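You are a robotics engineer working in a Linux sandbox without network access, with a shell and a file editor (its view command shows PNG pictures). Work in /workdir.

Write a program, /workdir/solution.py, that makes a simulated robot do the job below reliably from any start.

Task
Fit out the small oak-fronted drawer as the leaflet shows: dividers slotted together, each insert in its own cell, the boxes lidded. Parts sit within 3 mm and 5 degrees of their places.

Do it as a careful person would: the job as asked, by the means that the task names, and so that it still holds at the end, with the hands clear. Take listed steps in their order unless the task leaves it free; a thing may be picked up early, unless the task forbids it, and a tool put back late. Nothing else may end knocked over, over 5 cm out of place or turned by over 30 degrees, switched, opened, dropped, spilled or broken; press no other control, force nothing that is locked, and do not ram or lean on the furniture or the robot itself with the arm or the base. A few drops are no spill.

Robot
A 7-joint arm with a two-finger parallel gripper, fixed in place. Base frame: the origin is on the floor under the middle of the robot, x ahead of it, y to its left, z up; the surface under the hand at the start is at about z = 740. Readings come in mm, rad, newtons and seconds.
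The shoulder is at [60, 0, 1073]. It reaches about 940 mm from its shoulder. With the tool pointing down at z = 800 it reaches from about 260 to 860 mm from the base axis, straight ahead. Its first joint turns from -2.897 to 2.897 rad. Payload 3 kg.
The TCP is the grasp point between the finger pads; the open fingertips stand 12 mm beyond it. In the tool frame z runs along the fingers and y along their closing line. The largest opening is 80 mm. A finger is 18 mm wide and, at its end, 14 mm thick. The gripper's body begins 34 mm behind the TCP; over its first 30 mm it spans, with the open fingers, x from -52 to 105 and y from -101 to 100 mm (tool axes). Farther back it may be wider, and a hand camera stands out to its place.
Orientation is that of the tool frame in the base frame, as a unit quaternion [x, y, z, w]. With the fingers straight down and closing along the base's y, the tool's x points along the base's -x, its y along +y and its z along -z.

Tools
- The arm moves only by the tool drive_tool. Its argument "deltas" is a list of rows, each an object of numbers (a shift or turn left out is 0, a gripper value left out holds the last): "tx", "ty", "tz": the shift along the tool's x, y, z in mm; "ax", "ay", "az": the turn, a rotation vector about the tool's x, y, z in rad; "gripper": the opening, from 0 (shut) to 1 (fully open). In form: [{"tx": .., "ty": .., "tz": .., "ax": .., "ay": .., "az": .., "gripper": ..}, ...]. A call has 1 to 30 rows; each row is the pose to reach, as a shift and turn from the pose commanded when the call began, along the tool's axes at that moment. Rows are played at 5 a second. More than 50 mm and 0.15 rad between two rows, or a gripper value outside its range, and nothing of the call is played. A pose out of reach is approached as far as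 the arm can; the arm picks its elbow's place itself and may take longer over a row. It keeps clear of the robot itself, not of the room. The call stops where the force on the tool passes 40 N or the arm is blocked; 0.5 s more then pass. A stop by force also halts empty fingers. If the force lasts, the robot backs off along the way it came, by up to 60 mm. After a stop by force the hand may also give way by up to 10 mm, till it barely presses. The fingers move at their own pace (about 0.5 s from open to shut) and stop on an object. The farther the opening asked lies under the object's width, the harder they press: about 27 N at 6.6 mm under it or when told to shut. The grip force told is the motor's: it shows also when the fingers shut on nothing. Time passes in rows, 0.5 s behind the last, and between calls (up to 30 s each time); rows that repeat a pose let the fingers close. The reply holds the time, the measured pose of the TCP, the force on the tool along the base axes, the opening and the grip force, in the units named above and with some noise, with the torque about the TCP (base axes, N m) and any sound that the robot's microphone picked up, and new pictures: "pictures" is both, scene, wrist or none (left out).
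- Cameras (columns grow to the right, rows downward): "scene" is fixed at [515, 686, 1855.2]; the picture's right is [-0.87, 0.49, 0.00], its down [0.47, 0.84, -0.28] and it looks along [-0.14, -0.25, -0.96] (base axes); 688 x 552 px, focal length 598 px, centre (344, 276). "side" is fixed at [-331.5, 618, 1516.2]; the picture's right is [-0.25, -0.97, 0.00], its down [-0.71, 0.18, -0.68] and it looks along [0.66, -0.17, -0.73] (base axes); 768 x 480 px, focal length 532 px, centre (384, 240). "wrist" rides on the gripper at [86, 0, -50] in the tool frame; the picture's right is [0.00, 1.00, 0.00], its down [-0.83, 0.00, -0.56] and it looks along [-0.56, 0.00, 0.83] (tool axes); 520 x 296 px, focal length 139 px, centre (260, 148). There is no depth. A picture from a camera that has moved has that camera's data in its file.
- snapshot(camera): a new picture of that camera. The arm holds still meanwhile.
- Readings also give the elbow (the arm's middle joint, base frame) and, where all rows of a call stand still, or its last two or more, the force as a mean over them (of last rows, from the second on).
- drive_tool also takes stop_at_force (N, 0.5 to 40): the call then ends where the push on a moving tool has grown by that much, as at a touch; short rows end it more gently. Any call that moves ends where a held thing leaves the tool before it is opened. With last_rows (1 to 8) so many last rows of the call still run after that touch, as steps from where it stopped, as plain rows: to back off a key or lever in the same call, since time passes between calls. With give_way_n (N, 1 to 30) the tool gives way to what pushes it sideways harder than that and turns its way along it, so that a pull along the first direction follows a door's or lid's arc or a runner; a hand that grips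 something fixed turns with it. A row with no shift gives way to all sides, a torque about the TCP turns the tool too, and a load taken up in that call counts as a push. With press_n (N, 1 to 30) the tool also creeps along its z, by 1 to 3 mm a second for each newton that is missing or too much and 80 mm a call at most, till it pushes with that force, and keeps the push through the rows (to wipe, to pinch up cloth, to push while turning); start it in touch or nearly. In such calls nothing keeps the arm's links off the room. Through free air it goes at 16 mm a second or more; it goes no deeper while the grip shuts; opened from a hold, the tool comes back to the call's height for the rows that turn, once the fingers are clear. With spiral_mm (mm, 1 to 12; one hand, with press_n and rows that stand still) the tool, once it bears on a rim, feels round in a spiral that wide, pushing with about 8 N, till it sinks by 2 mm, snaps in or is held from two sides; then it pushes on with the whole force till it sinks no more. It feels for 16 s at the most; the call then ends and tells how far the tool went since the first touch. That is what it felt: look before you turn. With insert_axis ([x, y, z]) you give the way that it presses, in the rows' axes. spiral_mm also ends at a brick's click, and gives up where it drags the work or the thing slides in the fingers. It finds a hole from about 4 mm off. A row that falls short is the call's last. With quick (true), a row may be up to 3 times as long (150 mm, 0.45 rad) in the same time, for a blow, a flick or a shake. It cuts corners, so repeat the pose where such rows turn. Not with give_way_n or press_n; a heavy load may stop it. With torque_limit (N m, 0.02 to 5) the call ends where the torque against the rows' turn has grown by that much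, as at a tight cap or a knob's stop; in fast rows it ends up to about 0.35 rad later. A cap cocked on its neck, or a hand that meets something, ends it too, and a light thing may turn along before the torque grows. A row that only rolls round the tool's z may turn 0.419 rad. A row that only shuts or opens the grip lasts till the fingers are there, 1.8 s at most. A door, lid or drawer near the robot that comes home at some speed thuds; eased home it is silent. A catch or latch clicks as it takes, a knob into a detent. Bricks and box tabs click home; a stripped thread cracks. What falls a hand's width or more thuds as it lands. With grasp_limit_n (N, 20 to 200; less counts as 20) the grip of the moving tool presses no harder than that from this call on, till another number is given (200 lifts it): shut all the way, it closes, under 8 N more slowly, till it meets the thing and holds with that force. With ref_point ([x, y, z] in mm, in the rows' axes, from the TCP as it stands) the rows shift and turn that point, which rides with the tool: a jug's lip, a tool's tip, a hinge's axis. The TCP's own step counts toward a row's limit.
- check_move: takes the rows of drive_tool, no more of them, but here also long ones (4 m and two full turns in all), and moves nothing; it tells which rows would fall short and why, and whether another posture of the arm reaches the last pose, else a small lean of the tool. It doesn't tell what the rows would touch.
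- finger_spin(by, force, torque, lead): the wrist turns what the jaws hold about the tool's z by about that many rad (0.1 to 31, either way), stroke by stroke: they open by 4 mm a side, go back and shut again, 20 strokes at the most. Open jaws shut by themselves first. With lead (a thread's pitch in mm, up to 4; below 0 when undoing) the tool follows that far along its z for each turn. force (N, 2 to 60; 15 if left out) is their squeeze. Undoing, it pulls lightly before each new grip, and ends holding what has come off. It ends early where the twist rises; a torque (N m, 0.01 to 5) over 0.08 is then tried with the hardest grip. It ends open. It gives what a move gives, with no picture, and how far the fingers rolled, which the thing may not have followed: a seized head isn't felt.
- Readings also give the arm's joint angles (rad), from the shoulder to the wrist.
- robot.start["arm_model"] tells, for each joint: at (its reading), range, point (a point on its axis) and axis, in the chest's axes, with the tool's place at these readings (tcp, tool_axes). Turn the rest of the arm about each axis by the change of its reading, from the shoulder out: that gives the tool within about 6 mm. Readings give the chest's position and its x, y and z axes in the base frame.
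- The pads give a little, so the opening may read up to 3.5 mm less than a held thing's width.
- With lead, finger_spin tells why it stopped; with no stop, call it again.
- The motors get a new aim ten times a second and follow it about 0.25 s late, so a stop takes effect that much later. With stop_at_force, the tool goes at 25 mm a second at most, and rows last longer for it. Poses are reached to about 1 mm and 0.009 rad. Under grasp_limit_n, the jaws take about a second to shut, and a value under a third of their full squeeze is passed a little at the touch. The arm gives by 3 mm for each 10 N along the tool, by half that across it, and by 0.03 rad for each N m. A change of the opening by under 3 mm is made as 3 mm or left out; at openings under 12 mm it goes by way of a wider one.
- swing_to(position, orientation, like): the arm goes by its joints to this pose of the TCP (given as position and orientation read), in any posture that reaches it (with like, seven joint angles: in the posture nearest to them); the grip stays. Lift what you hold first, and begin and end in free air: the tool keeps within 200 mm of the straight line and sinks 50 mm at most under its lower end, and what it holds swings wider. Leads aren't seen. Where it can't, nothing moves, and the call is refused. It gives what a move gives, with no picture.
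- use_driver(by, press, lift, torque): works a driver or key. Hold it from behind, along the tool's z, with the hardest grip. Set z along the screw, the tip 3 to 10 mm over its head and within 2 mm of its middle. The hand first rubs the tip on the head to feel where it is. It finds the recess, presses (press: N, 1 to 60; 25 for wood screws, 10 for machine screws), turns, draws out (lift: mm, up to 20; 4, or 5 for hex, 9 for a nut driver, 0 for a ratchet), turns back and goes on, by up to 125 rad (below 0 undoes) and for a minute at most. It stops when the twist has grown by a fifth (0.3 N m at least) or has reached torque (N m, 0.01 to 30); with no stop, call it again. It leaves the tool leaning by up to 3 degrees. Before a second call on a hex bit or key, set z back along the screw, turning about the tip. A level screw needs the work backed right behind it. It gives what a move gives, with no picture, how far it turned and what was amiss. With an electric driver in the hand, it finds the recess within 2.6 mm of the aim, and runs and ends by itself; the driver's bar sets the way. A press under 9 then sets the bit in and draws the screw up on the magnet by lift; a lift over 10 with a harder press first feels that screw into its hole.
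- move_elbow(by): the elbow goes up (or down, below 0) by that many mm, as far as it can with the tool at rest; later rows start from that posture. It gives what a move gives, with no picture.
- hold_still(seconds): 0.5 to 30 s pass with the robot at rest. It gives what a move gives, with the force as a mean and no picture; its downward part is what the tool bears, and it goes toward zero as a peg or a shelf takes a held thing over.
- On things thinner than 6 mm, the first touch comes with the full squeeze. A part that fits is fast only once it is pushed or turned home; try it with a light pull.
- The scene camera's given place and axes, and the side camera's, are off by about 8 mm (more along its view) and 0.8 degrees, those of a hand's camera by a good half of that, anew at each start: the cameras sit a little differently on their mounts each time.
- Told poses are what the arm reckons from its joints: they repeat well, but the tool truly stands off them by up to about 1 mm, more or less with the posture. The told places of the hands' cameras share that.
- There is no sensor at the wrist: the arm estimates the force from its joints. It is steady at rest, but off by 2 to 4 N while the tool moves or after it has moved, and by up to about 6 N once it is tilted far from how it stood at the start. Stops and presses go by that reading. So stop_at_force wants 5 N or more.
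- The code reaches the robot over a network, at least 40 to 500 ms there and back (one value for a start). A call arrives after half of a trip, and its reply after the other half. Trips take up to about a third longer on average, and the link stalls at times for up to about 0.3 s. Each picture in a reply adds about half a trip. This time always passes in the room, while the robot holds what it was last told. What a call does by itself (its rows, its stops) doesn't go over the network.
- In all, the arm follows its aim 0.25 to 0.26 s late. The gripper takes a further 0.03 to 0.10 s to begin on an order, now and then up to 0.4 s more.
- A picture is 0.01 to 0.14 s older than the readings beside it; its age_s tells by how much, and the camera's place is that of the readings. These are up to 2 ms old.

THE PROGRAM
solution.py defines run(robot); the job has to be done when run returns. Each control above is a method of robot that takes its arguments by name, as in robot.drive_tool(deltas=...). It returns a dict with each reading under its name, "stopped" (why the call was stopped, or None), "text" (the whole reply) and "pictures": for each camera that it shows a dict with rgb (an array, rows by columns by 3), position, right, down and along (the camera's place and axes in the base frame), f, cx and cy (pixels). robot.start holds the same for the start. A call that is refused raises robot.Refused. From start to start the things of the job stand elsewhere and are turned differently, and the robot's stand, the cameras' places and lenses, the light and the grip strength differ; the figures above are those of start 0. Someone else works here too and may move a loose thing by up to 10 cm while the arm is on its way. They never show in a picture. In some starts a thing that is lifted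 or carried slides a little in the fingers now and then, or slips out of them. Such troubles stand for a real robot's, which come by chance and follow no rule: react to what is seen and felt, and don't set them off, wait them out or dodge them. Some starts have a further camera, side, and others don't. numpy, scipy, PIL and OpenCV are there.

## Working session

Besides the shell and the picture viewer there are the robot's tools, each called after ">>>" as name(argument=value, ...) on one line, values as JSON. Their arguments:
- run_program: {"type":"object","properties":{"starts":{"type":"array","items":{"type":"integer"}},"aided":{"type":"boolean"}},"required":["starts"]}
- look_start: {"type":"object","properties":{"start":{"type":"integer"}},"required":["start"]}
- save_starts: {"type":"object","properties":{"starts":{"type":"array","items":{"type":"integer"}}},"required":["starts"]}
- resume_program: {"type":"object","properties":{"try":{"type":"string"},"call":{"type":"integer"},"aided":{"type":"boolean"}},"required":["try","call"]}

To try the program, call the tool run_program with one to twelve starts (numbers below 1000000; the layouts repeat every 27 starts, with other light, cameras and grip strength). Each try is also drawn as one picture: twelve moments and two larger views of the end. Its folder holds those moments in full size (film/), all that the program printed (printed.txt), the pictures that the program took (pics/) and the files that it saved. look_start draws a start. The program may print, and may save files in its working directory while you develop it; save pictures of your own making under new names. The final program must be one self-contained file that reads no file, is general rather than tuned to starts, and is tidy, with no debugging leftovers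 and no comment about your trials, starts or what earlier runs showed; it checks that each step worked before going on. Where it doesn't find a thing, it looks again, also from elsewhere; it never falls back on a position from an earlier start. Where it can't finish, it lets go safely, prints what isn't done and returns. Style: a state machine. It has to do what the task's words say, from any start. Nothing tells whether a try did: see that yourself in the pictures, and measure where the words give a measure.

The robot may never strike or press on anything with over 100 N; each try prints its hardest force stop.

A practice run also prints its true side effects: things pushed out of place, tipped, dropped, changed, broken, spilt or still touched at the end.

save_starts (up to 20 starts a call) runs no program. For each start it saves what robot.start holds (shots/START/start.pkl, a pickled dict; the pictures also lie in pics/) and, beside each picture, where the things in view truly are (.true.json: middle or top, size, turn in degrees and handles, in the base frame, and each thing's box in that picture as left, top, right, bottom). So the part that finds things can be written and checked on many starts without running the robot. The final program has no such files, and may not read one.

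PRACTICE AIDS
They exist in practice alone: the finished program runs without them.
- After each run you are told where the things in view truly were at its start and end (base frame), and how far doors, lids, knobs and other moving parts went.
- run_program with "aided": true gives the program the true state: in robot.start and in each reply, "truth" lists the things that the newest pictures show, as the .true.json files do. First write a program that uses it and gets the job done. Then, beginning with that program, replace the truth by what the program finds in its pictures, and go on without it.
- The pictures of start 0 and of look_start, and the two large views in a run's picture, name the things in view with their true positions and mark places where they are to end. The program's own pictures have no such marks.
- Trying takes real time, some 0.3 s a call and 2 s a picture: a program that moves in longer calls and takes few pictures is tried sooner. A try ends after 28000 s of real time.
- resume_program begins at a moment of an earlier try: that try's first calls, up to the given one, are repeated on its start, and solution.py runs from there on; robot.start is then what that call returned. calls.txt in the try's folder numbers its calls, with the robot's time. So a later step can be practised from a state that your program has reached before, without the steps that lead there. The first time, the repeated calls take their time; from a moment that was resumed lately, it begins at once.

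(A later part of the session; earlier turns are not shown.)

```bash
cd /workdir; cat src/50_arm.py src/60_plan.py
```

```text
# ---------------------------------------------------------------------- arm

SHOULDER = np.array([60.0, 0.0, 1073.0])
STEP_KEYS = ("tx", "ty", "tz", "ax", "ay", "az")


def hand_pose(point, yaw, tilt=0.0):
    """Fingers down at a point. The camera looks toward yaw; tilt leans the fingers that way."""
    return flat(*point, yaw) @ turn("y", 180 - tilt)


def hand_yaw(pose):
    """The hand's yaw, unwrapped to where the last joint has it."""
    low = heading(pose[:3, 3] - SHOULDER) - 135
    return (heading(pose[:3, 1]) - 90 - low) % 360 + low


def way_out(pose):
    """The steepest way up from a pose along which the pads slide past what is between them."""
    up = (0, 0, 1) - pose[2, 1] * pose[:3, 1]
    return up / np.linalg.norm(up)


def wrist_turn(pose):
    """How far the last joint is turned from where the camera looks away from the shoulder, in degrees."""
    reaching_out = lean(pose) < 128 and pose[:2, 2] @ (pose[:3, 3] - SHOULDER)[:2] > 0
    return (heading(place(inverse(pose), SHOULDER - (0, 0, 1500 * reaching_out))) + 135) % 360 - 135


def reach_margin(pose):
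    """How many mm or degrees the arm has to spare at a pose, with its elbow up. Below 0 it falls short."""
    x, y, z = place(inverse(pose), SHOULDER)
    stretch = np.hypot(np.hypot(x, y) - 88, z + 207)
    hub = (place(pose, (0, 0, -207)) - SHOULDER)[:2]
    inward = -pose[:2, 2] @ hub / np.linalg.norm(hub)
    return min(715 - stretch, np.linalg.norm(hub) - 255, wrist_turn(pose) + 105, 200 - wrist_turn(pose),
               4 * (lean(pose) - 105), 200 * (0.75 - inward))


def between(a, b, step=40.0):
    """Poses from a (left out) to b, turning the way that the last joint allows."""
    yaws = hand_yaw(a), hand_yaw(b)
    tips = [to_step(turn("z", -yaw) @ pose @ turn("y", 180))[3:] for yaw, pose in zip(yaws, (a, b))]
    angle = abs(np.radians(yaws[1] - yaws[0])) + np.linalg.norm(tips[1] - tips[0])
    count = int(np.ceil(max(gap_to(a, b) / step, angle / 0.13, 1)))
    return [flat(*(a[:3, 3] * (1 - k) + b[:3, 3] * k), yaws[0] * (1 - k) + yaws[1] * k)
            @ from_step(np.r_[0, 0, 0, tips[0] * (1 - k) + tips[1] * k]) @ turn("y", 180)
            for k in np.arange(1, count + 1) / count]


def mismatch(a, b):
    """How far two poses are apart, in mm and hundredths of a rad."""
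    return float(np.linalg.norm(to_step(inverse(a) @ b) * (1, 1, 1, 100, 100, 100)))


class Arm:
    """The robot's tools in terms of poses in the base frame."""

    def __init__(self, robot):
        self.robot = robot
        self.mount = None  # from the wrist camera's told pose to its true one, once that is known
        self.camera_samples = []
        self.read(robot.start)
        self.aim = self.pose  # the pose last commanded, from which rows are reckoned
        self.aim_samples = 1  # how many readings bear it out

    def read(self, reply):
        self.reply = reply
        self.pose = frame(reply["position"], Rotation.from_quat(reply["orientation"]).as_matrix())
        self.gap = reply["finger_gap"]
        self.force = np.array(reply["contact_force"], float)
        self.stopped = reply["stopped"]

    def play(self, poses, opening=None, **options):
        """Plays poses as rows. False if the call was stopped or fell short."""
        for first in range(0, len(poses), 30):
            part = poses[first:first + 30]
            rows = [dict(zip(STEP_KEYS, map(float, to_step(inverse(self.aim) @ pose)))) for pose in part]
            if opening is not None:
                for row in rows:
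                    row["gripper"] = float(np.clip(opening / 80, 0, 1))
            self.read(self.robot.drive_tool(deltas=rows, **options))
            if self.stopped or "press_n" in options or mismatch(self.pose, part[-1]) > 8:
                self.aim, self.aim_samples = self.pose, 1
                return False
            self.aim = part[-1]
        return True

    def move(self, *targets, step=40.0, **options):
        """Goes through free air to each target in a straight line. False if the last was not reached."""
        poses = [self.aim]
        for target in targets:
            poses += between(poses[-1], target, step)
        if not self.play(poses[1:] + poses[-1:], **options):
            return False
        self.aim_samples = min(self.aim_samples + 1, 7)
        self.aim = self.aim @ from_step(to_step(inverse(self.aim) @ self.pose) / self.aim_samples)
        return True

    def raise_elbow(self):
        """Brings the elbow back over the line from the shoulder to the wrist, where it has drifted off."""
        hub = place(self.pose, (0, 0, -207)) - SHOULDER
        aside = place(turn("z", -heading(hub)), np.subtract(self.reply["elbow"], SHOULDER))[1]
        if abs(aside) > 90:
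            self.read(self.robot.move_elbow(by=80))
            dbg("elbow", aside, place(turn("z", -heading(hub)), np.subtract(self.reply["elbow"], SHOULDER))[1], self.reply["joint angles"])  #DEV

    def grip(self, opening):
        self.play([self.aim] * 3, opening=opening)

    def view(self, camera="wrist"):
        """A view of the newest picture, or of a new one."""
        if camera not in self.reply["pictures"]:
            self.reply = dict(self.reply, pictures=self.robot.snapshot(camera=camera)["pictures"])
        picture = self.reply["pictures"][camera]
        if camera != "wrist":
            return View(picture)
        view = View(picture, self.mount)
        self.camera_samples.append(to_step(inverse(self.pose) @ view.told))
        view.hand_in_camera = inverse(from_step(np.mean(self.camera_samples, 0)) @ inverse(view.told) @ view.pose)
        view.riders = [(np.eye(4), grown(hand_boxes(self.gap)[:7], [2] * 6 + [0]))]
        return view


# ----------------------------------------------------------------- planning

CARRY_HEIGHT = TABLE + 112  # of the lowest point: above the oak front and the cups
TILTS = (0, -10, 10, -20, 20, -30, 30, -38, 38, -46, -60)


class Slot:
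    """Where a part belongs, in the drawer's frame."""

    def __init__(self, kind, x, y, yaw=0, foot=FLOOR):
        self.kind, self.pose, self.part, self.tries = kind, flat(x, y, foot, yaw), None, 0

    def __str__(self):
        return f"{self.kind} at ({self.pose[0, 3]:.0f}, {self.pose[1, 3]:.0f})"


def leaflet_steps():
    """The leaflet's steps, in their order."""
    def cell(column, row):
        return (column - 1.5) * PITCH, (row - 1) * PITCH

    boxes = [cell(2, 0), cell(3, 1), cell(1, 1)]
    return ([Slot("long divider", 0, y) for y in (-PITCH / 2, PITCH / 2)]
            + [Slot("short divider", x, 0, 90) for x in (PITCH, 0, -PITCH)]
            + [Slot("box", *xy) for xy in boxes]
            + [Slot("lid", *xy, foot=FLOOR + 50) for xy in boxes]
            + [Slot("stand", *cell(0, 0)), Slot("block", *cell(1, 2)), Slot("block", *cell(2, 2))]
            + [Slot("cup", *cell(0, 2)), Slot("cup", *cell(3, 2))])


class Grip(NamedTuple):
    height: float  # of the grasp point over the part's foot
    width: float
    yaw_step: float
    offset: float = 0.0  # toward the camera, which then sees a divider's end or notch
    aside: float = 0.0  # along the closing line, to pinch a wall
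    roll: float = 0.0  # of the open fingers against the part, which tips up as they shut
    hinge: float = 0.0  # the height about which it tips
    leeway: float = 0.0  # how far off its middle the part may be held to reach it
    drop: float = 3.0  # the most that it may be let go above its seat; below 0 the grip is not for seating it
    face: float = 0.0  # 90 or -90 for a divider that lies on that face, and is taken by its edges
    tilts: tuple = TILTS

    def hand(self, yaw, tilt, nearer, shut=False):
        """The hand in the part's frame."""
        height = self.height + 12 * np.cos(np.radians(tilt)) + 9 * np.sin(np.radians(abs(tilt))) - 12
        base = shift(z=DIVIDER_HEIGHT / 2 * (self.face != 0)) @ turn("x", self.face) @ turn("z", yaw)
        return (base @ shift(0, self.aside, self.hinge) @ turn("x", 0 if shut else -self.roll)
                @ hand_pose((-self.offset - nearer, 0, height - abs(nearer) / 4 - self.hinge), 0, tilt))

    def opening(self, side):
        """The opening that leaves so much room on each side of the part."""
        return self.width + 2 * (side + (self.height - self.hinge) * abs(np.sin(np.radians(self.roll))))


def divider_grips(offset, drop):
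    offsets = (offset, -45, 45, -75, 75)
    return ([Grip(37 if roll else 33, 6, 180, x, roll=roll, drop=drop if x == offset else -1)
             for x in offsets for roll in (0, -14, 14, -26, 26)]
            + [Grip(10, DIVIDER_HEIGHT, 180, x, face=face, drop=-1) for x in offsets for face in (-90, 90)])


def grip_table(eye):
    """The grips for each kind.

    A divider is seated so that the camera, at x = eye on the hand, sees its end, and a cup so that it sees its side.
    """
    offset = float(np.clip(SHORT_END - 5 - eye, 2, 22))
    return {"long divider": divider_grips(offset, 27), "short divider": divider_grips(offset, 21),
            "box": [Grip(54, 58, 90, leeway=16)] + [Grip(52, 3.5, 90, aside=27.25 * side, roll=roll * side, hinge=52)
                                                    for side in (-1, 1) for roll in (0, 12, 24)],
            "lid": [Grip(26, 16, 15)], "block": [Grip(60, 14, 15)], "stand": [Grip(60, 15, 15)],
            "cup": [Grip(73, 58, 15, tilts=(0, -10, 10, -20, 20, 30, 38)),
                    Grip(75, 58, 15, leeway=4, drop=-1, tilts=(*TILTS, 46, 50))]}


# Where a divider can be laid flat on the oak front: along it, or across one of its corners (x and yaw).
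RESTS = [(0, 0)] + [(side * x, side * yaw) for x, yaw in ((50, 0), (90, 0), (152, 35), (152, 60)) for side in (-1, 1)]


class Plan(NamedTuple):
    part: Body
    grip: Grip
    take: np.ndarray  # the open hand in the part's frame
    hold: np.ndarray  # and the shut hand
    opening: float
    twist: float  # of the part against its goal, by its symmetry
    cost: float
    spot: np.ndarray = None  # where to set the part down, if it cannot go to its seat at once


def clearance(hand, gap, points, limit=30.0):
    """How far the hand stays from the table and from points of other things, up to a limit."""
    boxes = hand_boxes(gap)
    local = place(inverse(hand), points)
    local = local[(np.abs(local - (30, 0, -139)) < np.add((85, 104, 151), limit)).all(1)]
    room = box_distance(local, boxes).min() if len(local) else limit
    return min(room, limit, place(hand, corners(boxes))[:, 2].min() - TABLE + 4)


def hull_of(bodies):
    return np.vstack([np.zeros((0, 3))] + [place(body.pose, body.shape.hull) for body in bodies])


def approach_room(hand, gap, points):
    """The clearance along the way in to a pose."""
    return min(clearance(shift(*way * way_out(hand)) @ hand, gap, points, 14.0) for way in (0, 15, 35, 70, 115))


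def least_drop(hand, grip, points, most):
    """How far above a pose the hand has to stop to keep clear as it lets go. None if that is too far."""
    return next((drop for drop in np.arange(0, most + 0.1, 1.5)
                 if approach_room(shift(z=drop) @ hand, grip.width + 8, points) >= 1.5), None)


def strain(hand):
    """A cost that grows toward the limits of the arm, and is infinite beyond them."""
    margin = min(reach_margin(hand), reach_margin(shift(*100 * way_out(hand)) @ hand))
    return np.inf if margin < 0 else max(30 - margin, 0) / 4 + abs(wrist_turn(hand) - 40) / 100


def free_spots(part, others):
    """Free places in easy reach, the nearest first. They lie between things on the table, and so on it."""
    standing = hull_of([part, *others])
    outline = cv2.convexHull(standing[standing[:, 2] < TABLE + 10, :2].astype(np.float32))
    around, spots = hull_of(others)[:, :2], []
    for step in itertools.product(np.arange(-420, 421, 30.0), repeat=2):
        point = part.pose[:2, 3] + step
        if (np.hypot(*step) > 60 and 400 < np.linalg.norm(point - SHOULDER[:2]) < 780
                and cv2.pointPolygonTest(outline, point.tolist(), False) > 0
                and gap_to(others[0].pose, flat(*point, TABLE, 0)) > 200
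                and np.linalg.norm(around - point, axis=1).min() > 56):
            spots.append(flat(*point, TABLE, heading(part.pose[:3, 0])))
    return sorted(spots, key=lambda spot: gap_to(spot, part.pose))


def look_poses(point, distance, yaws, tilts):
    """Hand poses in reach from which the wrist camera looks at a point."""
    for tilt, yaw in itertools.product(tilts, yaws):
        hand = hand_pose(point, heading(point - SHOULDER) + yaw, tilt) @ shift(-86, 0, 50)
        hand = hand @ shift(0.56 * distance, 0, -0.83 * distance)
        if reach_margin(hand) > 10:
            yield hand


class Planner:
    """Chooses which part to take next, how to hold it, and where to set it."""

    def __init__(self, eye):
        self.grips = grip_table(eye)
        self.barred = []  # hand poses at which a grasp has failed: taken only for want of better ones
        self.homes = {}  # for each kind, the last place on the table or in the rack that a part was taken from

    def grasps(self, part):
        """Ways to hold a part, as (cost, grip, open hand, shut hand), the cheapest first."""
        options = []
        for grip in self.grips[part.kind]:
            for yaw, tilt in itertools.product(np.arange(0, 360, grip.yaw_step), grip.tilts):
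                for nearer in {0, grip.leeway * np.sign(tilt)}:
                    take = grip.hand(yaw, tilt, nearer)
                    hand = part.pose @ take
                    if hand[2, 2] > -0.25:
                        continue
                    tried = sum(gap_to(hand, other) < 6 and np.allclose(hand[:3, :3], other[:3, :3], atol=0.1)
                                for other in self.barred)
                    oddness = (abs(tilt) + abs(grip.roll) + abs(nearer) + 2 * abs(grip.aside) + abs(grip.offset) / 4
                               + max(125 - lean(hand), 0) * 2 + max(-tilt, 0) * (grip.offset != 0)) / 8
                    options.append((strain(hand) + oddness + 5 * tried, grip, take, grip.hand(yaw, tilt, nearer, True)))
        return sorted((option for option in options if option[0] < np.inf), key=lambda option: option[0])

    def move(self, part, goal, scene, seating=True):
        """The best way to take a part and set it at a goal, clear of the scene. None if there is none."""
        around, own = hull_of([body for body in scene if body is not part]), hull_of([part])
        plan = None
        for cost, grip, take, hold in self.grasps(part):
            if plan and cost >= plan.cost:
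                break
            if seating and grip.drop < 0:
                continue
            room, opening = max((min(approach_room(part.pose @ take, grip.opening(side), around),
                                     approach_room(part.pose @ take, grip.opening(side), own) + 6,
                                     side + 3), grip.opening(side)) for side in (11, 6, 4))
            if room < 1.5 or box_distance(place(inverse(hold), part.shape.hull), hand_boxes(80)[6:]).min() < 0:
                continue
            cost += (14 - room) / 2.5 + 3 * max(4 - room, 0)
            for twist in part.shape.twists:
                hand = goal @ turn("z", twist) @ hold
                total, limit = cost + strain(hand), plan.cost if plan else np.inf
                drop = least_drop(hand, grip, around, grip.drop if seating else 0) if total < limit else None
                if drop is not None and total + drop / 3 < limit:
                    plan = Plan(part, grip, take, hold, opening, twist, total + drop / 3, None if seating else goal)
        return plan

    def aside(self, part, wanted, goal, scene):
        """A way to set a part down elsewhere, after which the wanted part can go to its goal. None if there is none."""
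        others = [body for body in scene if body is not part]
        for spot in ([self.homes[part.kind]] if part.fallen else []) + free_spots(part, others)[:25]:
            plan, moved = self.move(part, spot, others, seating=False), Body(part.shape, spot)
            if plan and self.move(moved if part is wanted else wanted, goal, [*others, moved]):
                return plan
        return None

    def righting(self, divider, goal, scene):
        """A way to get a fallen divider into its rack, or else flat onto the oak front. None if there is none.

        There its top edge juts out, so that a finger can get under it.
        """
        others, home = [body for body in scene if body is not divider], self.homes[divider.kind]
        plan = self.move(divider, home, others, seating=False)
        if plan:
            return plan
        options = []
        for x, yaw in RESTS:
            rest = scene[0].pose @ flat(x, OAK_MIDDLE - 4, OAK_TOP + 3, yaw)
            laid = Body(divider.shape, rest @ shift(y=DIVIDER_HEIGHT / 2) @ turn("x", 90))
            plan = self.move(divider, laid.pose, others, seating=False)
            after = plan and (self.move(laid, goal, others) or self.move(laid, home, others, seating=False))
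            if after:
                options.append((-plan.cost - after.cost - 10 * (after.spot is not None) - abs(yaw) / 70, plan))
        return best(options)[1] if options else None

    def step(self, kind, goal, loose, scene):
        """The next move toward a goal: straight there, or else a part or its neighbour to a better place.

        A fallen part comes first, as it may be in the way.
        """
        parts = [body for body in loose if body.kind == kind]
        fallen = [part for part in parts if part.fallen]
        plans = [self.move(part, goal, scene) for part in fallen or parts]
        if any(plans):
            return min(filter(None, plans), key=lambda plan: plan.cost + gap_to(plan.part.pose, goal) / 500)
        pairs = [(body, part) for part in fallen or parts for body in loose
                 if "divider" not in body.kind and gap_to(body.pose, part.pose) < 200]
        pairs.sort(key=lambda pair: gap_to(pair[0].pose, pair[1].pose))
        plans = itertools.chain((self.righting(part, goal, scene) for part in fallen if "divider" in kind),
                                (self.aside(body, part, goal, scene) for body, part in pairs))
        return next(filter(None, plans), None)
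```

```bash
cd /workdir; sed -n 1,340p src/70_job.py
```

```text
# ---------------------------------------------------------------------- job

# Rounds of looks for loose parts: x and y in the drawer's frame, distance, and yaw against the bearing.
SURVEYS = (((0, 60, 330, 0), (-300, 0, 260, 0), (270, -70, 330, 0), (300, 200, 330, 0), (480, 20, 330, 0)),
           ((-300, -30, 260, 70), (0, -150, 330, 0), (60, 170, 330, 80), (350, 330, 330, -50)),
           ((450, -80, 330, 80), (280, 60, 330, 100), (-300, 200, 330, 0), (-480, 0, 330, 0)))
# Places round the seat to look at a held part from, in mm toward the camera and sideways.
HOVERS = ((35, 0), (-70, 0), (-40, 0), (0, 45), (0, -45), (20, 0))
# How far an insert is set off its computed place, along and across, each time that it has caught on its way in.
NUDGES = ((0, 0), (0, 0), (0, 1.2), (0, -1.2), (1.5, 0), (-1.5, 0))
SWAY = 1.3  # of a divider across its grooves, as it enters them
HOVER = CARRY_HEIGHT - TABLE - WALL_TOP
TIPPED = 0.04  # rad, of a divider in the fingers
TRIES = 8


class Stuck(Exception):
    """The job cannot go on."""


class Job:
    """A state machine: each state is a method that returns the next state."""

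    def __init__(self, robot):
        self.arm = Arm(robot)
        self.slots = leaflet_steps()
        self.fixed, self.loose = [], []  # the drawer and the leaflet; parts not yet in place
        self.planner = self.slot = self.part = self.plan = None
        self.held = None  # the part's pose in the tool frame while it is in the fingers
        self.origin = None  # the poses of the part and the hand where it was taken
        self.lost = None  # a part that has to be searched for, where it was last known to be
        self.bias = np.eye(4)  # from the arm's reckoning to what the camera shows at the drawer
        self.restarts = 0
        self.catches = 0  # how often the held part has caught on its way in
        self.tip = 0.0  # how far the held divider seems tipped in the fingers, in rad
        self.levelled = False  # whether the held divider has been levelled since then
        self.felt = False  # whether the part was felt to reach its seat

    def run(self):
        state = self.find_drawer
        while state:
            dbg("STATE", state.__name__, self.arm.reply["t"], "call", len(getattr(self.arm.robot, "log", [0])) - 1)  #DEV
            try:
                state = state()
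            except (Stuck, self.arm.robot.Refused) as trouble:
                print("Cannot go on:", trouble)
                state = {self.give_up: self.finish, self.finish: None}.get(state, self.give_up)
        left = [str(slot) for slot in self.slots if not slot.part]
        print("Not done: " + "; ".join(left) if left else "The drawer is fitted out.")

    # ---- what is known

    @property
    def drawer(self):
        return self.fixed[0]

    @property
    def placed(self):
        return [slot.part for slot in self.slots if slot.part]

    @property
    def scene(self):
        return self.fixed + self.placed + self.loose

    def others(self, part):
        return [body for body in self.scene if body is not part]

    def missing(self, kind):
        """How many parts of a kind a survey should find. A lost divider is left to the search."""
        known = self.scene + [self.lost] * bool(self.lost and "divider" in self.lost.kind)
        return sum(slot.kind == kind for slot in self.slots) - sum(body.kind == kind for body in known)

    def holding(self):
        width = self.plan.grip.width
        return max(width - 4, 1.2) < self.arm.gap < width + 2.5

    def box_under(self, slot):
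        """The slot of the box that a lid's slot lies on. None for other slots."""
        boxes = [other for other in self.slots if other.kind == "box" and slot.kind == "lid"]
        return min(boxes, key=lambda other: gap_to(other.pose, slot.pose), default=None)

    def seat_of(self, slot):
        """Where a slot's part is to stand: on its box, or midway between its cell's sides as they are."""
        seat = self.drawer.pose @ slot.pose
        if slot.kind == "lid":
            box = self.box_under(slot).part
            yaw = (heading(box.pose[:3, 0]) - heading(seat[:3, 0]) + 45) % 90 - 45
            return flat(*box.pose[:2, 3], seat[2, 3], heading(seat[:3, 0]) + yaw)
        for side in self.slots:
            if side.part and "divider" in side.kind and "divider" not in slot.kind:
                across = place(inverse(side.pose), slot.pose[:3, 3])[1]
                if abs(across) < PITCH:
                    there = place(inverse(side.part.pose), seat[:3, 3] + (0, 0, DIVIDER_HEIGHT))[1]
                    seat = shift(*side.part.pose[:3, 1] * (1, 1, 0) * (np.copysign(across, there) - there) / 2) @ seat
        return seat

    def hover(self):
        """Where the held part is measured: over its seat, or a divider with its end beyond the drawer."""
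        hand = self.hand_over_seat(HOVER)
        beyond = shift(*place(turn("z", hand_yaw(hand)), (-45, 0, 0))) @ hand
        return beyond if self.part.kind == "short divider" and self.room([beyond]) >= 10 else hand

    def hand_over_seat(self, height, along=0.0, across=0.0):
        """The hand's pose that has the held part over its seat, its foot at a height over the drawer's walls."""
        seat = self.seat_of(self.slot) @ turn("z", self.plan.twist)
        over = shift(z=TABLE + WALL_TOP + height - seat[2, 3]) @ seat @ shift(along, across)
        return inverse(self.bias) @ over @ inverse(self.held)

    # ---- moving

    def room(self, poses):
        """How far the hand and its load stay from the leaflet and from the arm's limits, up to 20 mm."""
        board = hull_of(self.fixed[1:])
        rooms = [min(clearance(pose, 80, board, 20.0), 20 + 3 * reach_margin(pose)) for pose in poses]
        if self.held is not None and len(board):
            rooms += [box_distance(place(inverse(pose @ self.held), board), self.part.shape.boxes).min()
                      for pose in poses]
        return min(rooms)

    def travel(self, target, **options):
        """Goes up, across and down to a pose, around the leaflet. False if it did not get there."""
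        arm, load = self.arm, corners(hand_boxes(80))
        if self.held is not None:
            load = np.vstack([load, place(self.held, corners(self.part.shape.boxes))])

        def raised(pose):
            return shift(z=max(CARRY_HEIGHT - place(pose, load)[:, 2].min(), 0)) @ pose

        def drawn_in(pose, radius):
            out = (pose[:3, 3] - SHOULDER) * (1, 1, 0)
            return shift(*out * min(radius / np.linalg.norm(out) - 1, 0)) @ pose

        def upright(pose):
            return raised(hand_pose(pose[:3, 3], hand_yaw(pose)))

        def room(route):
            return self.room([pose for a, b in zip(route, route[1:]) for pose in between(a, b)])

        start, end = raised(arm.aim), raised(target)
        routes = ([[start, end]] + [[start, drawn_in(start, r), drawn_in(end, r), end] for r in (700, 600, 500, 400)]
                  + [[start, upright(start), end], [start, upright(end), end]])
        route = next((route for route in routes if room(route) >= 20), None) or max(routes, key=room)
        if room(route) < 20 or len(route) > 2: dbg("route", len(route), room(route))  #DEV
        return arm.move(*route, target, **options)

    def feel(self, way, force, step=5.0, pushes=4):
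        """Goes a straight way, unless something bears the hand first. Returns how much of it is left."""
        arm, left = self.arm, np.linalg.norm(way)
        goal, along = arm.aim[:3, 3] + way, way / max(left, 1e-6)
        for _ in range(pushes):
            before, steps = left, np.linspace(0, left, 2 + int(left / step))[1:]
            arrived = arm.play([shift(*k * along) @ arm.aim for k in (*steps, left)], stop_at_force=force)
            left = (goal - arm.pose[:3, 3]) @ along
            if not arrived: dbg("lower", left, arm.force, arm.stopped[:40])  #DEV
            if arrived or not 2.5 < left < before - 1.5:
                break
        return left

    def lower(self, height, force, **options):
        return self.feel(np.array((0, 0, min(height - self.arm.aim[2, 3], -0.1))), force, **options)

    def come_down(self, top):
        """Brings the held part to a pose over the drawer, from straight above. False if it touched something."""
        above = shift(z=HOVER - 7) @ top
        if gap_to(self.arm.aim, above) > 20:
            self.arm.move(above, step=20)
        return self.arm.move(shift(z=15) @ top, top, step=12, stop_at_force=12)

    def rise(self):
        """Takes the empty hand up out of the way, and opens it."""
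        self.held = None
        self.arm.move(shift(*45 * way_out(self.arm.aim)) @ self.arm.aim, step=15)
        self.arm.move(shift(z=30) @ self.arm.aim, opening=80, pictures="wrist")

    def let_go(self):
        self.arm.grip(max(self.arm.gap + 9, 14))
        self.rise()

    # ---- looking

    def look_at(self, point, distance, yaws=(0, 40, -40, 90), tilts=(-25, -12, 0, 12, 30)):
        """A wrist view of a point of the base frame, from a clear pose. None if there is no such pose."""
        points = hull_of(self.scene)
        for hand in look_poses(point, distance, yaws, tilts):
            if clearance(hand, 80, points) >= 25 and self.travel(hand, opening=80, pictures="wrist"):
                return self.arm.view()
        return None

    def follow_drawer(self, view):
        """Keeps up with the drawer and all that is in it, should it have been pushed."""
        drawer, before = self.drawer, self.drawer.pose
        score = refine(drawer, [view], self.others(self.part), spread(3, 0, 0, 1), (6, 4, 2.5, 1.5), loose=False)
        if score < 0.4:
            found = find(DRAWER, [view], [], before[:3, 3], 130, cell=4, count=6, enough=score + 0.1)
            drawer.pose = found[0].pose if found else drawer.pose if score > 0.25 else before
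        move, drawer.pose = drawer.pose @ inverse(before), before
        points = place(before, corners(DRAWER.boxes))
        if np.abs(place(move, points) - points).max() > 2:
            dbg("DRAWER MOVED", score, to_step(inverse(before) @ move @ before) * MRAD)  #DEV
            for body in [drawer, *self.placed]:
                body.pose = move @ body.pose

    def sight(self, views, boxes=()):
        """Corrects the poses of views on the drawer, fitting the dividers and the given boxes along."""
        self.follow_drawer(views[-1])
        reckoned, dividers = views[-1].pose, [body for body in self.placed if "divider" in body.kind]
        freedoms = ([Freedom([view], spread(1.2, 1.2, 0.25, 0.25)) for view in views]
                    + [Freedom([body], (0.3, 0.4, 0.1, 0.008, 0, 0.003)) for body in dividers]
                    + [Freedom([body], spread(0.8, 0, 0, 1.2)) for body in boxes])
        seen = fit(views, [self.drawer, *dividers, *boxes], freedoms, self.others(self.part))
        self.bias = views[-1].pose @ inverse(reckoned)
        dbg("sight", support(seen), *[(f.step * f.sigma * MRAD).round(1) for f in freedoms[:len(views)] + freedoms[len(views) + len(dividers):]])  #DEV
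        for view in views[-2:-1]: show("sight", view, seen)  #DEV

    def look_in_hand(self, views):
        """Measures how the part sits in the fingers."""
        shape = self.part.shape
        if "divider" in shape.kind:
            held, self.tip = divider_in_hand(shape.kind, self.held, views[0], 6 if self.levelled else 1.2)
            if self.levelled or abs(self.tip) < TIPPED:
                self.held = held
        else:
            twirl = 0.03 if self.plan.grip.yaw_step < shape.period else 0.005
            self.held = pose_in_hand(shape, self.held, views, twirl)
        for view in views:
            view.riders = view.riders + [(self.held, grown(shape.boxes, 1.5))]

    def sits(self, slot, part, views, guesses=()):
        """Whether views show a part in its seat, not above it or at another guess. Sets its pose and score."""
        seat, scene, shape = self.seat_of(slot), self.others(part), part.shape
        if slot.kind == "lid":
            shape = shape.only(shape.edges[:, 2] >= shape.level)
        home = best_fit(shape, views, scene, [seat], spread(1, 0.4, 0, 1.5))
        other = best_fit(shape, views, scene, [shift(z=z) @ seat for z in (0, 5, 14, 25)] + [*guesses], FITTED)
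        points = corners(shape.boxes)
        off = max(np.abs(place(other[1], points) - place(seat, points))[:, 2].max(), gap_to(other[1], seat) / 2)
        margin = 0.03 if not self.felt else 0.08 if slot.kind == "lid" else 0.2
        seated = other[0] < home[0] + margin or off < 3.5
        part.score, part.pose = home if seated else other
        dbg("sits", slot, len(views), seated, home[0], to_step(inverse(seat) @ home[1])[[0, 1, 2, 5]] * [1, 1, 1, 1e3], other[0], off, (to_step(inverse(seat) @ other[1]) * MRAD).round(1))  #DEV
        for view in views[:4] if guesses else views[-1:]: show("sits", view, [Edges(view, part, scene).measure(1.5)])  #DEV
        return seated

    def gather(self, views, enough):
        """Adds the missing parts that views show well enough to the loose ones."""
        middle = place(self.drawer.pose, (50, 50, 0))
        for kind, shape in SHAPES.items():
            if self.missing(kind):
                foot, cell = (TABLE + RACK, 2.5) if "divider" in kind else (TABLE, 3.0)
                self.loose += find(shape, views, self.scene, middle, 600, self.missing(kind), foot, cell, enough=enough)

    # ---- states

    def find_drawer(self):
        """Finds the drawer in any picture, then makes sure of it from above."""
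        arm = self.arm
        for bearing in (None, 0, 60, -60, 110):
            if bearing is not None:
                self.travel(hand_pose(place(turn("z", bearing), (450, 0, TABLE + 320)), bearing), pictures="both")
            found = [body for camera in list(arm.reply["pictures"])
                     for body in find(DRAWER, [arm.view(camera)], [], (300, 0), 900, cell=6, count=6, enough=0.3)]
            if found:
                centre = max(found, key=lambda body: body.score).pose[:3, 3]
                view = self.look_at(centre, 400)
                self.fixed = find(DRAWER, [view], [], centre, 120, cell=4, count=6, enough=0.3) if view else []
            if self.fixed:
                return self.find_leaflet
        raise Stuck("the drawer was not found")

    def find_leaflet(self):
        """Finds the leaflet's board, which the hand has to keep clear of."""
        behind, views = place(self.drawer.pose, (0, 200, 0)), [self.arm.view()]
        for yaw in (0, 50, -50, None):
            self.fixed[1:] = find(LEAFLET, views, self.fixed[:1], behind, 220, cell=5)
            if self.fixed[1:] or yaw is None:
                break
            views += filter(None, [self.look_at(behind, 450, [yaw])])
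        dbg("fixed", len(views), [(b.kind, round(b.score, 2), to_step(b.pose)[[0, 1, 5]]) for b in self.fixed])  #DEV
        return self.calibrate

    def calibrate(self):
        """Finds how the wrist camera sits on its mount, from views of the drawer from all round."""
        arm = self.arm
        views = [self.look_at(place(self.drawer.pose, (x, 0, 35)), 190, (yaw, yaw + 20, yaw - 20), (-12, 0, 12))
                 for x, yaw in ((60, -70), (-90, 10), (90, 10), (-60, 90), (0, 165))]
        views = [view for view in views if view]
        if len(views) < 3:
            raise Stuck("the drawer cannot be seen from enough sides")
        score, arm.mount, self.drawer.pose = find_mount(views, self.drawer)
        dbg("mount", len(views), to_step(arm.mount) * MRAD, [round(score, 2)], to_step(self.drawer.pose) * MRAD)  #DEV
        if score > 0.45:
            self.planner = Planner(inverse(arm.view().hand_in_camera)[0, 3])
            return self.survey
        self.restarts, self.fixed, arm.mount = self.restarts + 1, [], None
        if self.restarts == 3:
            raise Stuck("the drawer does not look as expected")
        return self.find_drawer

    def survey(self):
        """Finds all parts that are not in place, looking from more places while any is missing."""
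        self.loose, views = [body for body in self.loose if body.fallen], []
        for looks in SURVEYS:
            for x, y, distance, yaw in looks:
                point = place(self.drawer.pose, (x, y, 0))
                views += filter(None, [self.look_at(point, distance, (yaw, yaw + 40, yaw - 40))])
            if not views:
                continue
            self.follow_drawer(views[0])
            behind = place(self.drawer.pose, (0, 200, 0))
            self.fixed[1:] = find(LEAFLET, views, self.fixed[:1], behind, 220, cell=5) or self.fixed[1:]
            self.gather(views, 0.55)
            self.gather(views, 0.22)
            dbg("survey", len(views), [(b.kind[:2], round(b.score, 2), *b.pose[:2, 3].round()) for b in self.loose])  #DEV
            for body in [body for body in self.loose if body.score <= 0.55 and not body.fallen]:
                close = list(filter(None, [self.look_at(body.pose[:3, 3], 210)]))
                views += close
                if close and refine(body, close, self.scene) < 0.35:
                    self.loose.remove(body)
            if not any(self.missing(kind) for kind in SHAPES):
                break
        return self.choose

    def choose(self):
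        """Takes up the leaflet's next step, with the part that is easiest to get."""
        self.slot = next((slot for slot in self.slots if not slot.part), None)
        if not self.slot:
            return self.inspect
        self.slot.tries += 1
        if self.slot.tries > TRIES:
            raise Stuck(f"the {self.slot} was not found, reached or got in, in {TRIES} tries")
        self.arm.raise_elbow()
        self.plan = self.planner.step(self.slot.kind, self.seat_of(self.slot), self.loose, self.scene)
        if not self.plan:
            dbg("NO PLAN", self.slot)  #DEV
            self.lost = next((body for body in self.loose if body.fallen), self.lost)
            return self.search if self.lost and self.slot.tries % 2 else self.survey
        self.part = self.plan.part
        dbg("plan", self.slot, self.part.pose[:3, 3], "FALLEN" * bool(self.part.fallen), "ASIDE" * (self.plan.spot is not None), [round(float(v), 1) for v in self.plan[4:7]], "lean", 180 - lean(self.part.pose @ self.plan.take), self.plan.grip[3:6], self.plan.grip.face, "margin", reach_margin(self.part.pose @ self.plan.take))  #DEV
        return self.approach
```

```bash
cd /workdir; sed -n 341,670p src/70_job.py; cat devrun.py devcfg.json
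```

```text
    def approach(self):
        """Goes above the part and looks at it and its neighbours again, as they may have been moved."""
        part, hand = self.part, self.part.pose @ self.plan.take
        if not self.travel(shift(*75 * way_out(hand)) @ hand, opening=80, pictures="wrist"):
            self.planner.barred.append(hand)
            return self.choose
        view, scene, moved = self.arm.view(), self.scene, False
        for body in sorted(self.loose, key=lambda body: gap_to(body.pose, part.pose)):
            before = body.pose
            in_sight = view.sees(place(before, body.shape.edges[:, :3]), scene).mean()
            if body.fallen or body is not part and (gap_to(before, part.pose) > 220 or in_sight < 0.3):
                continue
            score = refine(body, [view], scene, spread(3, 0, 0, 3), (6, 4, 2.5, 1.5), loose=False)
            if body is part or score < 0.5: dbg("approach", body.kind, body is part, score, in_sight, to_step(inverse(before) @ body.pose) * MRAD)  #DEV
            if score < (0.55 if body is part else 0.3):
                show("moved", view, [Edges(view, body, scene).measure(2)])  #DEV
                found = find(body.shape, [view], self.others(body), before[:3, 3], 130, foot=before[2, 3],
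                             enough=max(score + 0.1, 0.4))
                dbg("refind", [(b.score, to_step(inverse(before) @ b.pose)) for b in found])  #DEV
                if found or score < 0.3:
                    body.pose = found[0].pose if found else before
                if body is part and not found and score < 0.3:
                    return self.survey
            moved |= gap_to(before, body.pose) > 6 or np.linalg.norm(to_step(inverse(before) @ body.pose)[3:]) > 0.15
        return self.choose if moved else self.grasp

    def grasp(self):
        """Lowers the open fingers round the part, makes sure that it is there, and takes it."""
        arm, part, plan = self.arm, self.part, self.plan
        hand, fallen = part.pose @ plan.take, part.fallen
        self.planner.barred.append(hand)
        if (not arm.move(shift(*70 * way_out(hand)) @ hand, opening=plan.opening)
                or self.feel(hand[:3, 3] - arm.aim[:3, 3], 10, step=10) > 3):
            return self.back_off
        for look in range(4):
            view = arm.view()
            sigma = spread(0.7, 0.5, 0.3, 0.3) if fallen else spread(2, 0.7, 0, 2)
            score = refine(part, [view], self.scene, sigma, (3, 2) if fallen else (6, 4, 2.5, 1.5), loose=False)
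            error = to_step(inverse(view.hand) @ part.pose @ plan.take)
            show("grasp", view, [Edges(view, part, self.scene).measure(1.5)])  #DEV
            dbg("grasp", score, error * MRAD)  #DEV
            if score < 0.15 and not fallen or np.abs(error[:3]).max() > (12 if look < 3 else 3):
                return self.back_off
            if np.abs(error[:3]).max() < 1.5 or look == 3:
                break
            arm.move(arm.pose @ shift(*error[:3]), stop_at_force=10, pictures="wrist")
        arm.grip(0)
        dbg("gap", arm.gap, arm.force, arm.reply["grip_force"])  #DEV
        if not self.holding():
            arm.grip(max(plan.opening, arm.gap + 9))
            return self.back_off
        self.planner.barred.pop()
        # Closing fingers centre the part, and square it unless it is round where they meet it.
        error *= (1, 0, 1, 1, 1, 1) if plan.grip.yaw_step < 90 else (1, 0, 1, 0, 1, 0)
        self.held, self.origin, self.bias = from_step(error) @ inverse(plan.hold), (part.pose, arm.pose), np.eye(4)
        self.catches, self.levelled, self.felt = 0, False, False
        if not fallen:
            self.planner.homes[part.kind] = part.pose
        return self.carry

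    def back_off(self):
        """Rises from a grasp that has failed, to look anew."""
        self.rise()
        if not self.part.fallen:
            return self.survey
        self.lost = self.part
        return self.search

    def carry(self):
        """Lifts the part and brings it over its place."""
        arm, plan = self.arm, self.plan
        if plan.spot is None:
            target = self.hover()
        else:
            target = shift(z=40) @ plan.spot @ turn("z", plan.twist) @ inverse(self.held)
        arrived = arm.move(shift(z=24) @ arm.aim, step=8) and self.travel(target, step=30, pictures="wrist")
        if not self.holding():
            return self.recover
        if not arrived:
            return self.put_back
        return self.measure if plan.spot is None else self.set_aside

    def set_aside(self):
        """Sets the part down on the free spot below it."""
        arm, spot = self.arm, self.plan.spot @ turn("z", self.plan.twist)
        if not self.plan.grip.face:
            self.look_in_hand([arm.view()])
        hand = spot @ inverse(self.held)
        arm.move(shift(z=35) @ hand)
        left = self.lower(hand[2, 3] - 1, 8)
        if not self.holding():
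            return self.recover
        if left > 10:
            return self.put_back
        self.let_go()
        self.part.pose = spot
        if not self.part.fallen:
            return self.choose
        self.lost = self.part
        return self.search

    def put_back(self):
        """Returns the part to where it was taken, or a fallen one to where it stood, to try another grasp."""
        part, spots = self.part, [self.origin[0]]
        if part.fallen and self.plan.spot is None:
            spots = [self.planner.homes[part.kind] @ turn("z", twist) for twist in part.shape.twists]
        self.planner.barred.append(self.origin[1])
        part.pose = min(spots, key=lambda spot: strain(spot @ inverse(self.held)))
        hand = part.pose @ inverse(self.held)
        self.travel(shift(z=40) @ hand, step=30)
        if self.holding():
            self.lower(hand[2, 3] - 1, 8)
        if not self.holding():
            return self.recover
        self.let_go()
        return self.inspect if "divider" in part.kind and self.placed else self.choose

    def recover(self):
        """Rises from where the part has slipped out of the fingers."""
        self.lost = self.part
        self.lost.pose = self.arm.pose @ self.held
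        dbg("SLIP", self.part.kind, self.lost.pose[:3, 3] - self.origin[0][:3, 3], place(inverse(self.drawer.pose), self.lost.pose[:3, 3]))  #DEV
        self.rise()
        return self.search

    def search(self):
        """Looks from all round at where the lost part was, and finds it however it lies."""
        part, last = self.lost, self.lost.pose
        point = np.r_[place(last, part.shape.middle)[:2], TABLE + 35]
        self.loose = [body for body in self.loose if body is not part]
        for distance, radius in ((200, 30), (300, 110)):
            views = [self.look_at(point, distance, (yaw, yaw + 20, yaw - 20), (-12, 0, 12, 30))
                     for yaw in (-75, -20, 40, 100, 165)]
            views = [view for view in views if view]
            if not views:
                continue
            if gap_to(last, self.drawer.pose) < 200:
                self.sight(views)
            dump(self, views, part, last)  #DEV
            guesses = [last, *tumbled(part.shape, views, self.scene, last, radius)]
            guesses += [self.origin[0]] if part is self.part else []
            part.score, part.pose = either_way_up(part.shape, views, self.scene, guesses)
            seated = part.kind == self.slot.kind and self.sits(self.slot, part, views, [part.pose])
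            if seated and (self.felt or part.score > 0.4):
                self.lost = None
                return self.tick_off(part)
            dbg("SEARCH", len(views), part.score, place(part.pose, part.shape.middle), "lean", lean(part.pose), place(inverse(self.drawer.pose), place(part.pose, part.shape.middle)))  #DEV
            if part.score > 0.4:
                if not part.fallen:
                    part.pose = flat(*part.pose[:3, 3], heading(part.pose[:3, 0]))
                self.loose.append(part)
                self.lost, self.felt = None, False
                return self.choose
        part.pose = last
        return self.survey

    def measure(self):
        """Looks at the held part, and in the same pictures at its seat. After a catch it looks from more places."""
        arm, hover, views = self.arm, self.hover(), []
        divider = "divider" in self.part.kind
        level = turn("z", hand_yaw(hover) + 180)
        hands = [shift(*place(level, (*offset, 0))) @ hover for offset in HOVERS if self.catches and not divider]
        for hand in [hand for hand in hands if self.room([hand]) >= 15][:2] + [hover]:
            arrived = gap_to(arm.pose, hand) < 3 or self.travel(hand, step=30, pictures="wrist")
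            if not self.holding():
                return self.recover
            views.append(arm.view())
        if not arrived:
            return self.put_back
        self.look_in_hand(views)
        below = self.box_under(self.slot)
        if below:
            below.part.pose = self.seat_of(below)
        self.sight(views, [below.part] if below else [])
        doubtful = abs(self.tip) > TIPPED or self.part.fallen
        if not divider:
            return self.insert
        return self.level if doubtful and not self.levelled else self.thread

    def level(self):
        """Stands a divider on the oak front or a side wall within the loosened fingers, and grips it anew."""
        arm, slot = self.arm, self.slot.pose
        if self.part.kind == "long divider":
            rest = shift(0, OAK_MIDDLE, OAK_TOP)
        else:
            rest = flat(np.copysign(HALF_WIDTH + WALL / 2 + 1, slot[0, 3] - 1), 6, WALL_TOP, 90)
        hand = inverse(self.bias) @ self.drawer.pose @ rest @ turn("z", self.plan.twist) @ inverse(self.held)
        over = shift(z=60) @ hand
        arrived = arm.move(shift(z=max(over[2, 3] - arm.aim[2, 3], 0)) @ arm.aim, over, shift(z=35) @ hand, step=30)
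        left = self.lower(hand[2, 3], 12) if arrived else np.inf
        dbg("LEVEL", left, arm.force)  #DEV
        if self.holding() and left < 16:
            arm.grip(arm.gap + 7)
            arm.move(hand, step=5, stop_at_force=12)
            arm.grip(0)
            self.held = inverse(shift(z=arm.pose[2, 3] - hand[2, 3]) @ hand) @ hand @ self.held
        self.levelled = True
        if self.holding():
            arm.move(shift(z=20) @ arm.aim, step=10)
        return self.measure if self.holding() else self.recover

    def thread(self):
        """Enters a divider end by end: the near end is felt to its groove's bottom, then the far end is lowered."""
        arm, half, end = self.arm, self.part.shape.hull[:, 0].max(), np.sign(self.held[0, 0])

        def hand(depth, rise, along, across=0.0):
            hinge = self.held @ shift(end * half, 0, depth)
            tipped = hinge @ turn("y", end * np.degrees(rise / 2 / half)) @ inverse(hinge)
            return self.hand_over_seat(-depth, end * along, across) @ tipped

        def enter(start, goal):
            """Sways on the way, so that an end that meets a groove's lip slips off it."""
            rows = enumerate(np.linspace(start, goal, 19))
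            return arm.play([hand(*row, SWAY * np.sin(k * np.pi / 3)) for k, row in rows], stop_at_force=14)

        def lag():
            return end * (inverse(arm.pose @ self.held) @ arm.aim @ self.held)[0, 3]

        if not (self.come_down(hand(-4, 12, -1)) and enter((-1, 12, -1), (10, 12, -1))):
            return self.withdraw
        for along in np.arange(1.5, 7):
            arm.play([hand(10, 12, along)] * 2)
            dbg("push", along, lag())  #DEV
            if lag() > 1.1:
                break
        entered = enter((10, 12, along), (10, 3, along)) and arm.play([hand(10, 0, along)] * 2, stop_at_force=14)
        dbg("turned", lag(), to_step(inverse(arm.aim) @ arm.pose) * MRAD)  #DEV
        along -= lag() + 0.55
        if not (entered and arm.play([hand(depth, 0, along) for depth in (10, 12, 15, 17)], stop_at_force=12)):
            return self.withdraw
        # An end that hangs on a wall takes little force, but bends the wrist and tips the divider in the fingers.
        bend = to_step(inverse(arm.aim @ self.held) @ arm.pose @ self.held)
        tip = divider_in_hand(self.part.kind, self.held, arm.view())[1]
        dbg("thread", along, bend * MRAD, (tip - self.tip) * 1e3)  #DEV
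        tipped = min(abs(tip), abs(tip - self.tip)) > TIPPED
        return self.withdraw if tipped or bend[2] > 2.5 or abs(bend[4]) > 0.009 else self.seat

    def insert(self):
        """Brings any other part to just over its place."""
        return self.seat if self.come_down(self.hand_over_seat(7, *NUDGES[self.catches])) else self.withdraw

    def seat(self):
        """Lowers the part to its seat by touch, and lets go. A lid that meets its box's rim is felt in."""
        arm, kind, grip = self.arm, self.slot.kind, self.plan.grip
        seat = self.hand_over_seat(self.slot.pose[2, 3] - WALL_TOP)
        drop = least_drop(self.bias @ seat, grip, hull_of(self.others(self.part)), grip.drop)
        drop = grip.drop if drop is None else drop
        press, enough = 0 if drop else 2, 1.6 + 0.15 * self.catches if kind == "lid" else 8
        left = self.lower(seat[2, 3] + drop - press, 6) - press
        dbg("insert", left, "drop", drop, arm.force, arm.gap)  #DEV
        if left > enough and kind == "lid" and self.holding():
            arm.play([arm.aim] * 3, press_n=8, spiral_mm=4, insert_axis=(-arm.aim[2, :3]).tolist())
            left = arm.pose[2, 3] - seat[2, 3] - drop
            dbg("SPIRAL", left, to_step(inverse(seat) @ arm.pose) * MRAD, arm.reply["text"].split("\n")[-1])  #DEV
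        if left > enough or not self.holding():
            return self.withdraw
        self.felt = True
        self.let_go()
        return self.check

    def withdraw(self):
        """Lifts a part that has caught on its way in, to measure it again. A divider will have tipped."""
        arm, divider = self.arm, "divider" in self.part.kind
        depth = self.hand_over_seat(0)[2, 3] - arm.pose[2, 3]
        dbg("CAUGHT", self.part.kind, self.catches, depth)  #DEV
        self.catches += 1
        if self.holding():
            arm.move(shift(z=max(depth + HOVER + 15, 10)) @ arm.aim, step=10)
        if not self.holding():
            return self.recover
        if self.catches == len(NUDGES) or divider and depth > 20:
            return self.put_back
        return self.level if divider else self.measure

    def check(self):
        """Makes sure in two pictures that the part sits in its place."""
        part, slot, views = self.part, self.slot, [self.arm.view()]
        seat = part.pose = self.seat_of(slot)
        aside = wrist_turn(self.arm.pose) + np.array((70, -70, 110, -110, 0))
        views += filter(None, [self.look_at(place(seat, (0, 0, part.shape.level)), 150, aside, (0, -12, 12))])
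        self.sight(views)
        if self.sits(slot, part, views) and (part.score > 0.45 or slot.kind != "lid" and "divider" not in slot.kind):
            self.loose.remove(part)
            return self.tick_off(part)
        self.lost, part.pose = part, seat
        return self.search

    def tick_off(self, part):
        self.slot.part, self.felt = part, False
        print(f"Placed the {self.slot}.")
        return self.choose

    def inspect(self):
        """Looks over the dividers so far or over the finished drawer, and takes up again what is out of its place."""
        views = [self.look_at(place(self.drawer.pose, (x, 0, 60)), 200, yaws, (0, -12, 12))
                 for x, yaws in ((-50, (-40, 0)), (50, (60, 0)))]
        views = [view for view in views if view]
        if views:
            self.sight(views)
        self.felt, finished = True, all(slot.part for slot in self.slots)
        for slot in self.slots:
            in_sight = slot.kind != "box" and "divider" not in slot.kind if finished else slot.part
            if views and in_sight and slot.tries <= 3:
                seat = slot.part.pose
                if not self.sits(slot, slot.part, views) or not finished and slot.part.score < 0.45:
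                    self.slot, self.lost, slot.part = slot, slot.part, None
                    self.lost.pose, slot.tries = seat, slot.tries + 1
                    return self.search
        return self.finish if finished else self.choose

    def give_up(self):
        """Sets down what is in the fingers."""
        if self.held is not None:
            self.put_back()
        return self.finish

    def finish(self):
        """Leaves the hand clear of everything."""
        self.arm.move(shift(z=max(TABLE + 230 - self.arm.aim[2, 3], 0)) @ self.arm.aim)
        return None


def run(robot):
    Job(robot).run()
import pickle, time, traceback, devlog, core, numpy as np, os, json
CFG=json.load(open('/workdir/devcfg.json'))
class Cap(BaseException): pass
class Rec:
    def __init__(s,r):
        s.r=r; s.start=r.start; s.Refused=r.Refused; s.log=[('start',{},dict(r.start))]; s.job=None; s.drops=0; s.origin=None
        s.rng=np.random.default_rng(int(r.start['pictures']['wrist']['rgb'].sum())+CFG.get('seed',0))
    def call(s,n,k):
        out=getattr(s.r,n)(**k); s.log.append((n,k,dict(out)))
        if len(s.log)>CFG['cap']: raise Cap()
        if out.get('stopped') and 'as much as was asked' not in out['stopped'] or 'out of reach' in out.get('text','') and n!='move_elbow' or 'sound' in out.get('text',''): devlog.dbg('!! call',len(s.log)-1,out['stopped'],[l for l in out['text'].split('\n') if 'reach' in l or 'sound' in l],out['position'],out['finger_gap'])
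        return out
    def __getattr__(s,n):
        def f(**k):
            j=s.job
            # practice only (aided tries): let a part fall on the way, to exercise the recovery
            if 'truth' in s.start and CFG.get('drop') and n=='drive_tool' and j.held is not None and len(k['deltas'])>7 and 'stop_at_force' not in k and s.origin is not j.origin:
                s.origin=j.origin
                if not j.part.fallen and j.slot.tries==1 and s.rng.random()<CFG['drop'].get(j.part.kind,0):
                    rows=k['deltas']; c=int(s.rng.integers(1,len(rows))); g=min((j.arm.gap+9)/80,1)
                    rows=[dict(r) for r in rows[:c+2]]
                    for r in rows[c:]: r['gripper']=g
                    s.call(n,dict(deltas=rows)); out=dict(s.call(n,dict(deltas=[{'gripper':0.}]*3))); out['stopped']='dev drop'; devlog.dbg('DEVDROP',j.part.kind,c,len(k['deltas']))
                    return out
            return s.call(n,k)
        return f
def run(robot,cls=None):
    devlog.ON[0]=True; r=Rec(robot); t=time.process_time(); core.REC=r
    core.print=lambda *a: (devlog.dbg('PRINT',*a), None if a[0].startswith('Placed') else print(*[str(x)[:70] for x in a]))
    try: r.job=job=(cls or core.Job)(r); job.run()
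    except Cap: print('CAP')
    except Exception: print(traceback.format_exc()[-700:])
    finally:
        pickle.dump(r.log,open('log.pkl','wb')); print('cpu',round(time.process_time()-t),'calls',len(r.log))
class Un(pickle.Unpickler):
    def find_class(s,m,n): return getattr(core,n) if m.startswith('core') else super().find_class(m,n)
def restore(job,robot):
    """put the job into the saved state that matches the moment resumed"""
    import glob
    for f in glob.glob('/workdir/states/*.pkl'):
        S=Un(open(f,'rb')).load()
        if abs(S['reply']['t']-robot.start['t'])<0.35 and np.allclose(S['reply']['position'],robot.start['position'],atol=.3): break
    else: raise Exception('no state')
    job.__dict__.update(S['job']); a=job.arm; a.mount,a.camera_samples,a.aim=S['mount'],S['samples'],S['aim']
    for b in job.scene+[job.lost]*bool(job.lost): b.shape={**core.SHAPES,'drawer':core.DRAWER,'leaflet':core.LEAFLET}[b.kind]
    old=job.planner; job.planner=core.Planner(core.inverse(a.view().hand_in_camera)[0,3]); job.planner.barred,job.planner.homes=old.barred,old.homes
    return S['state']
{"cap":650,"drop":{"long divider":0.25,"short divider":0.25,"box":0.15,"lid":0.15,"stand":0.3,"block":0.2,"cup":0.25}}
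```

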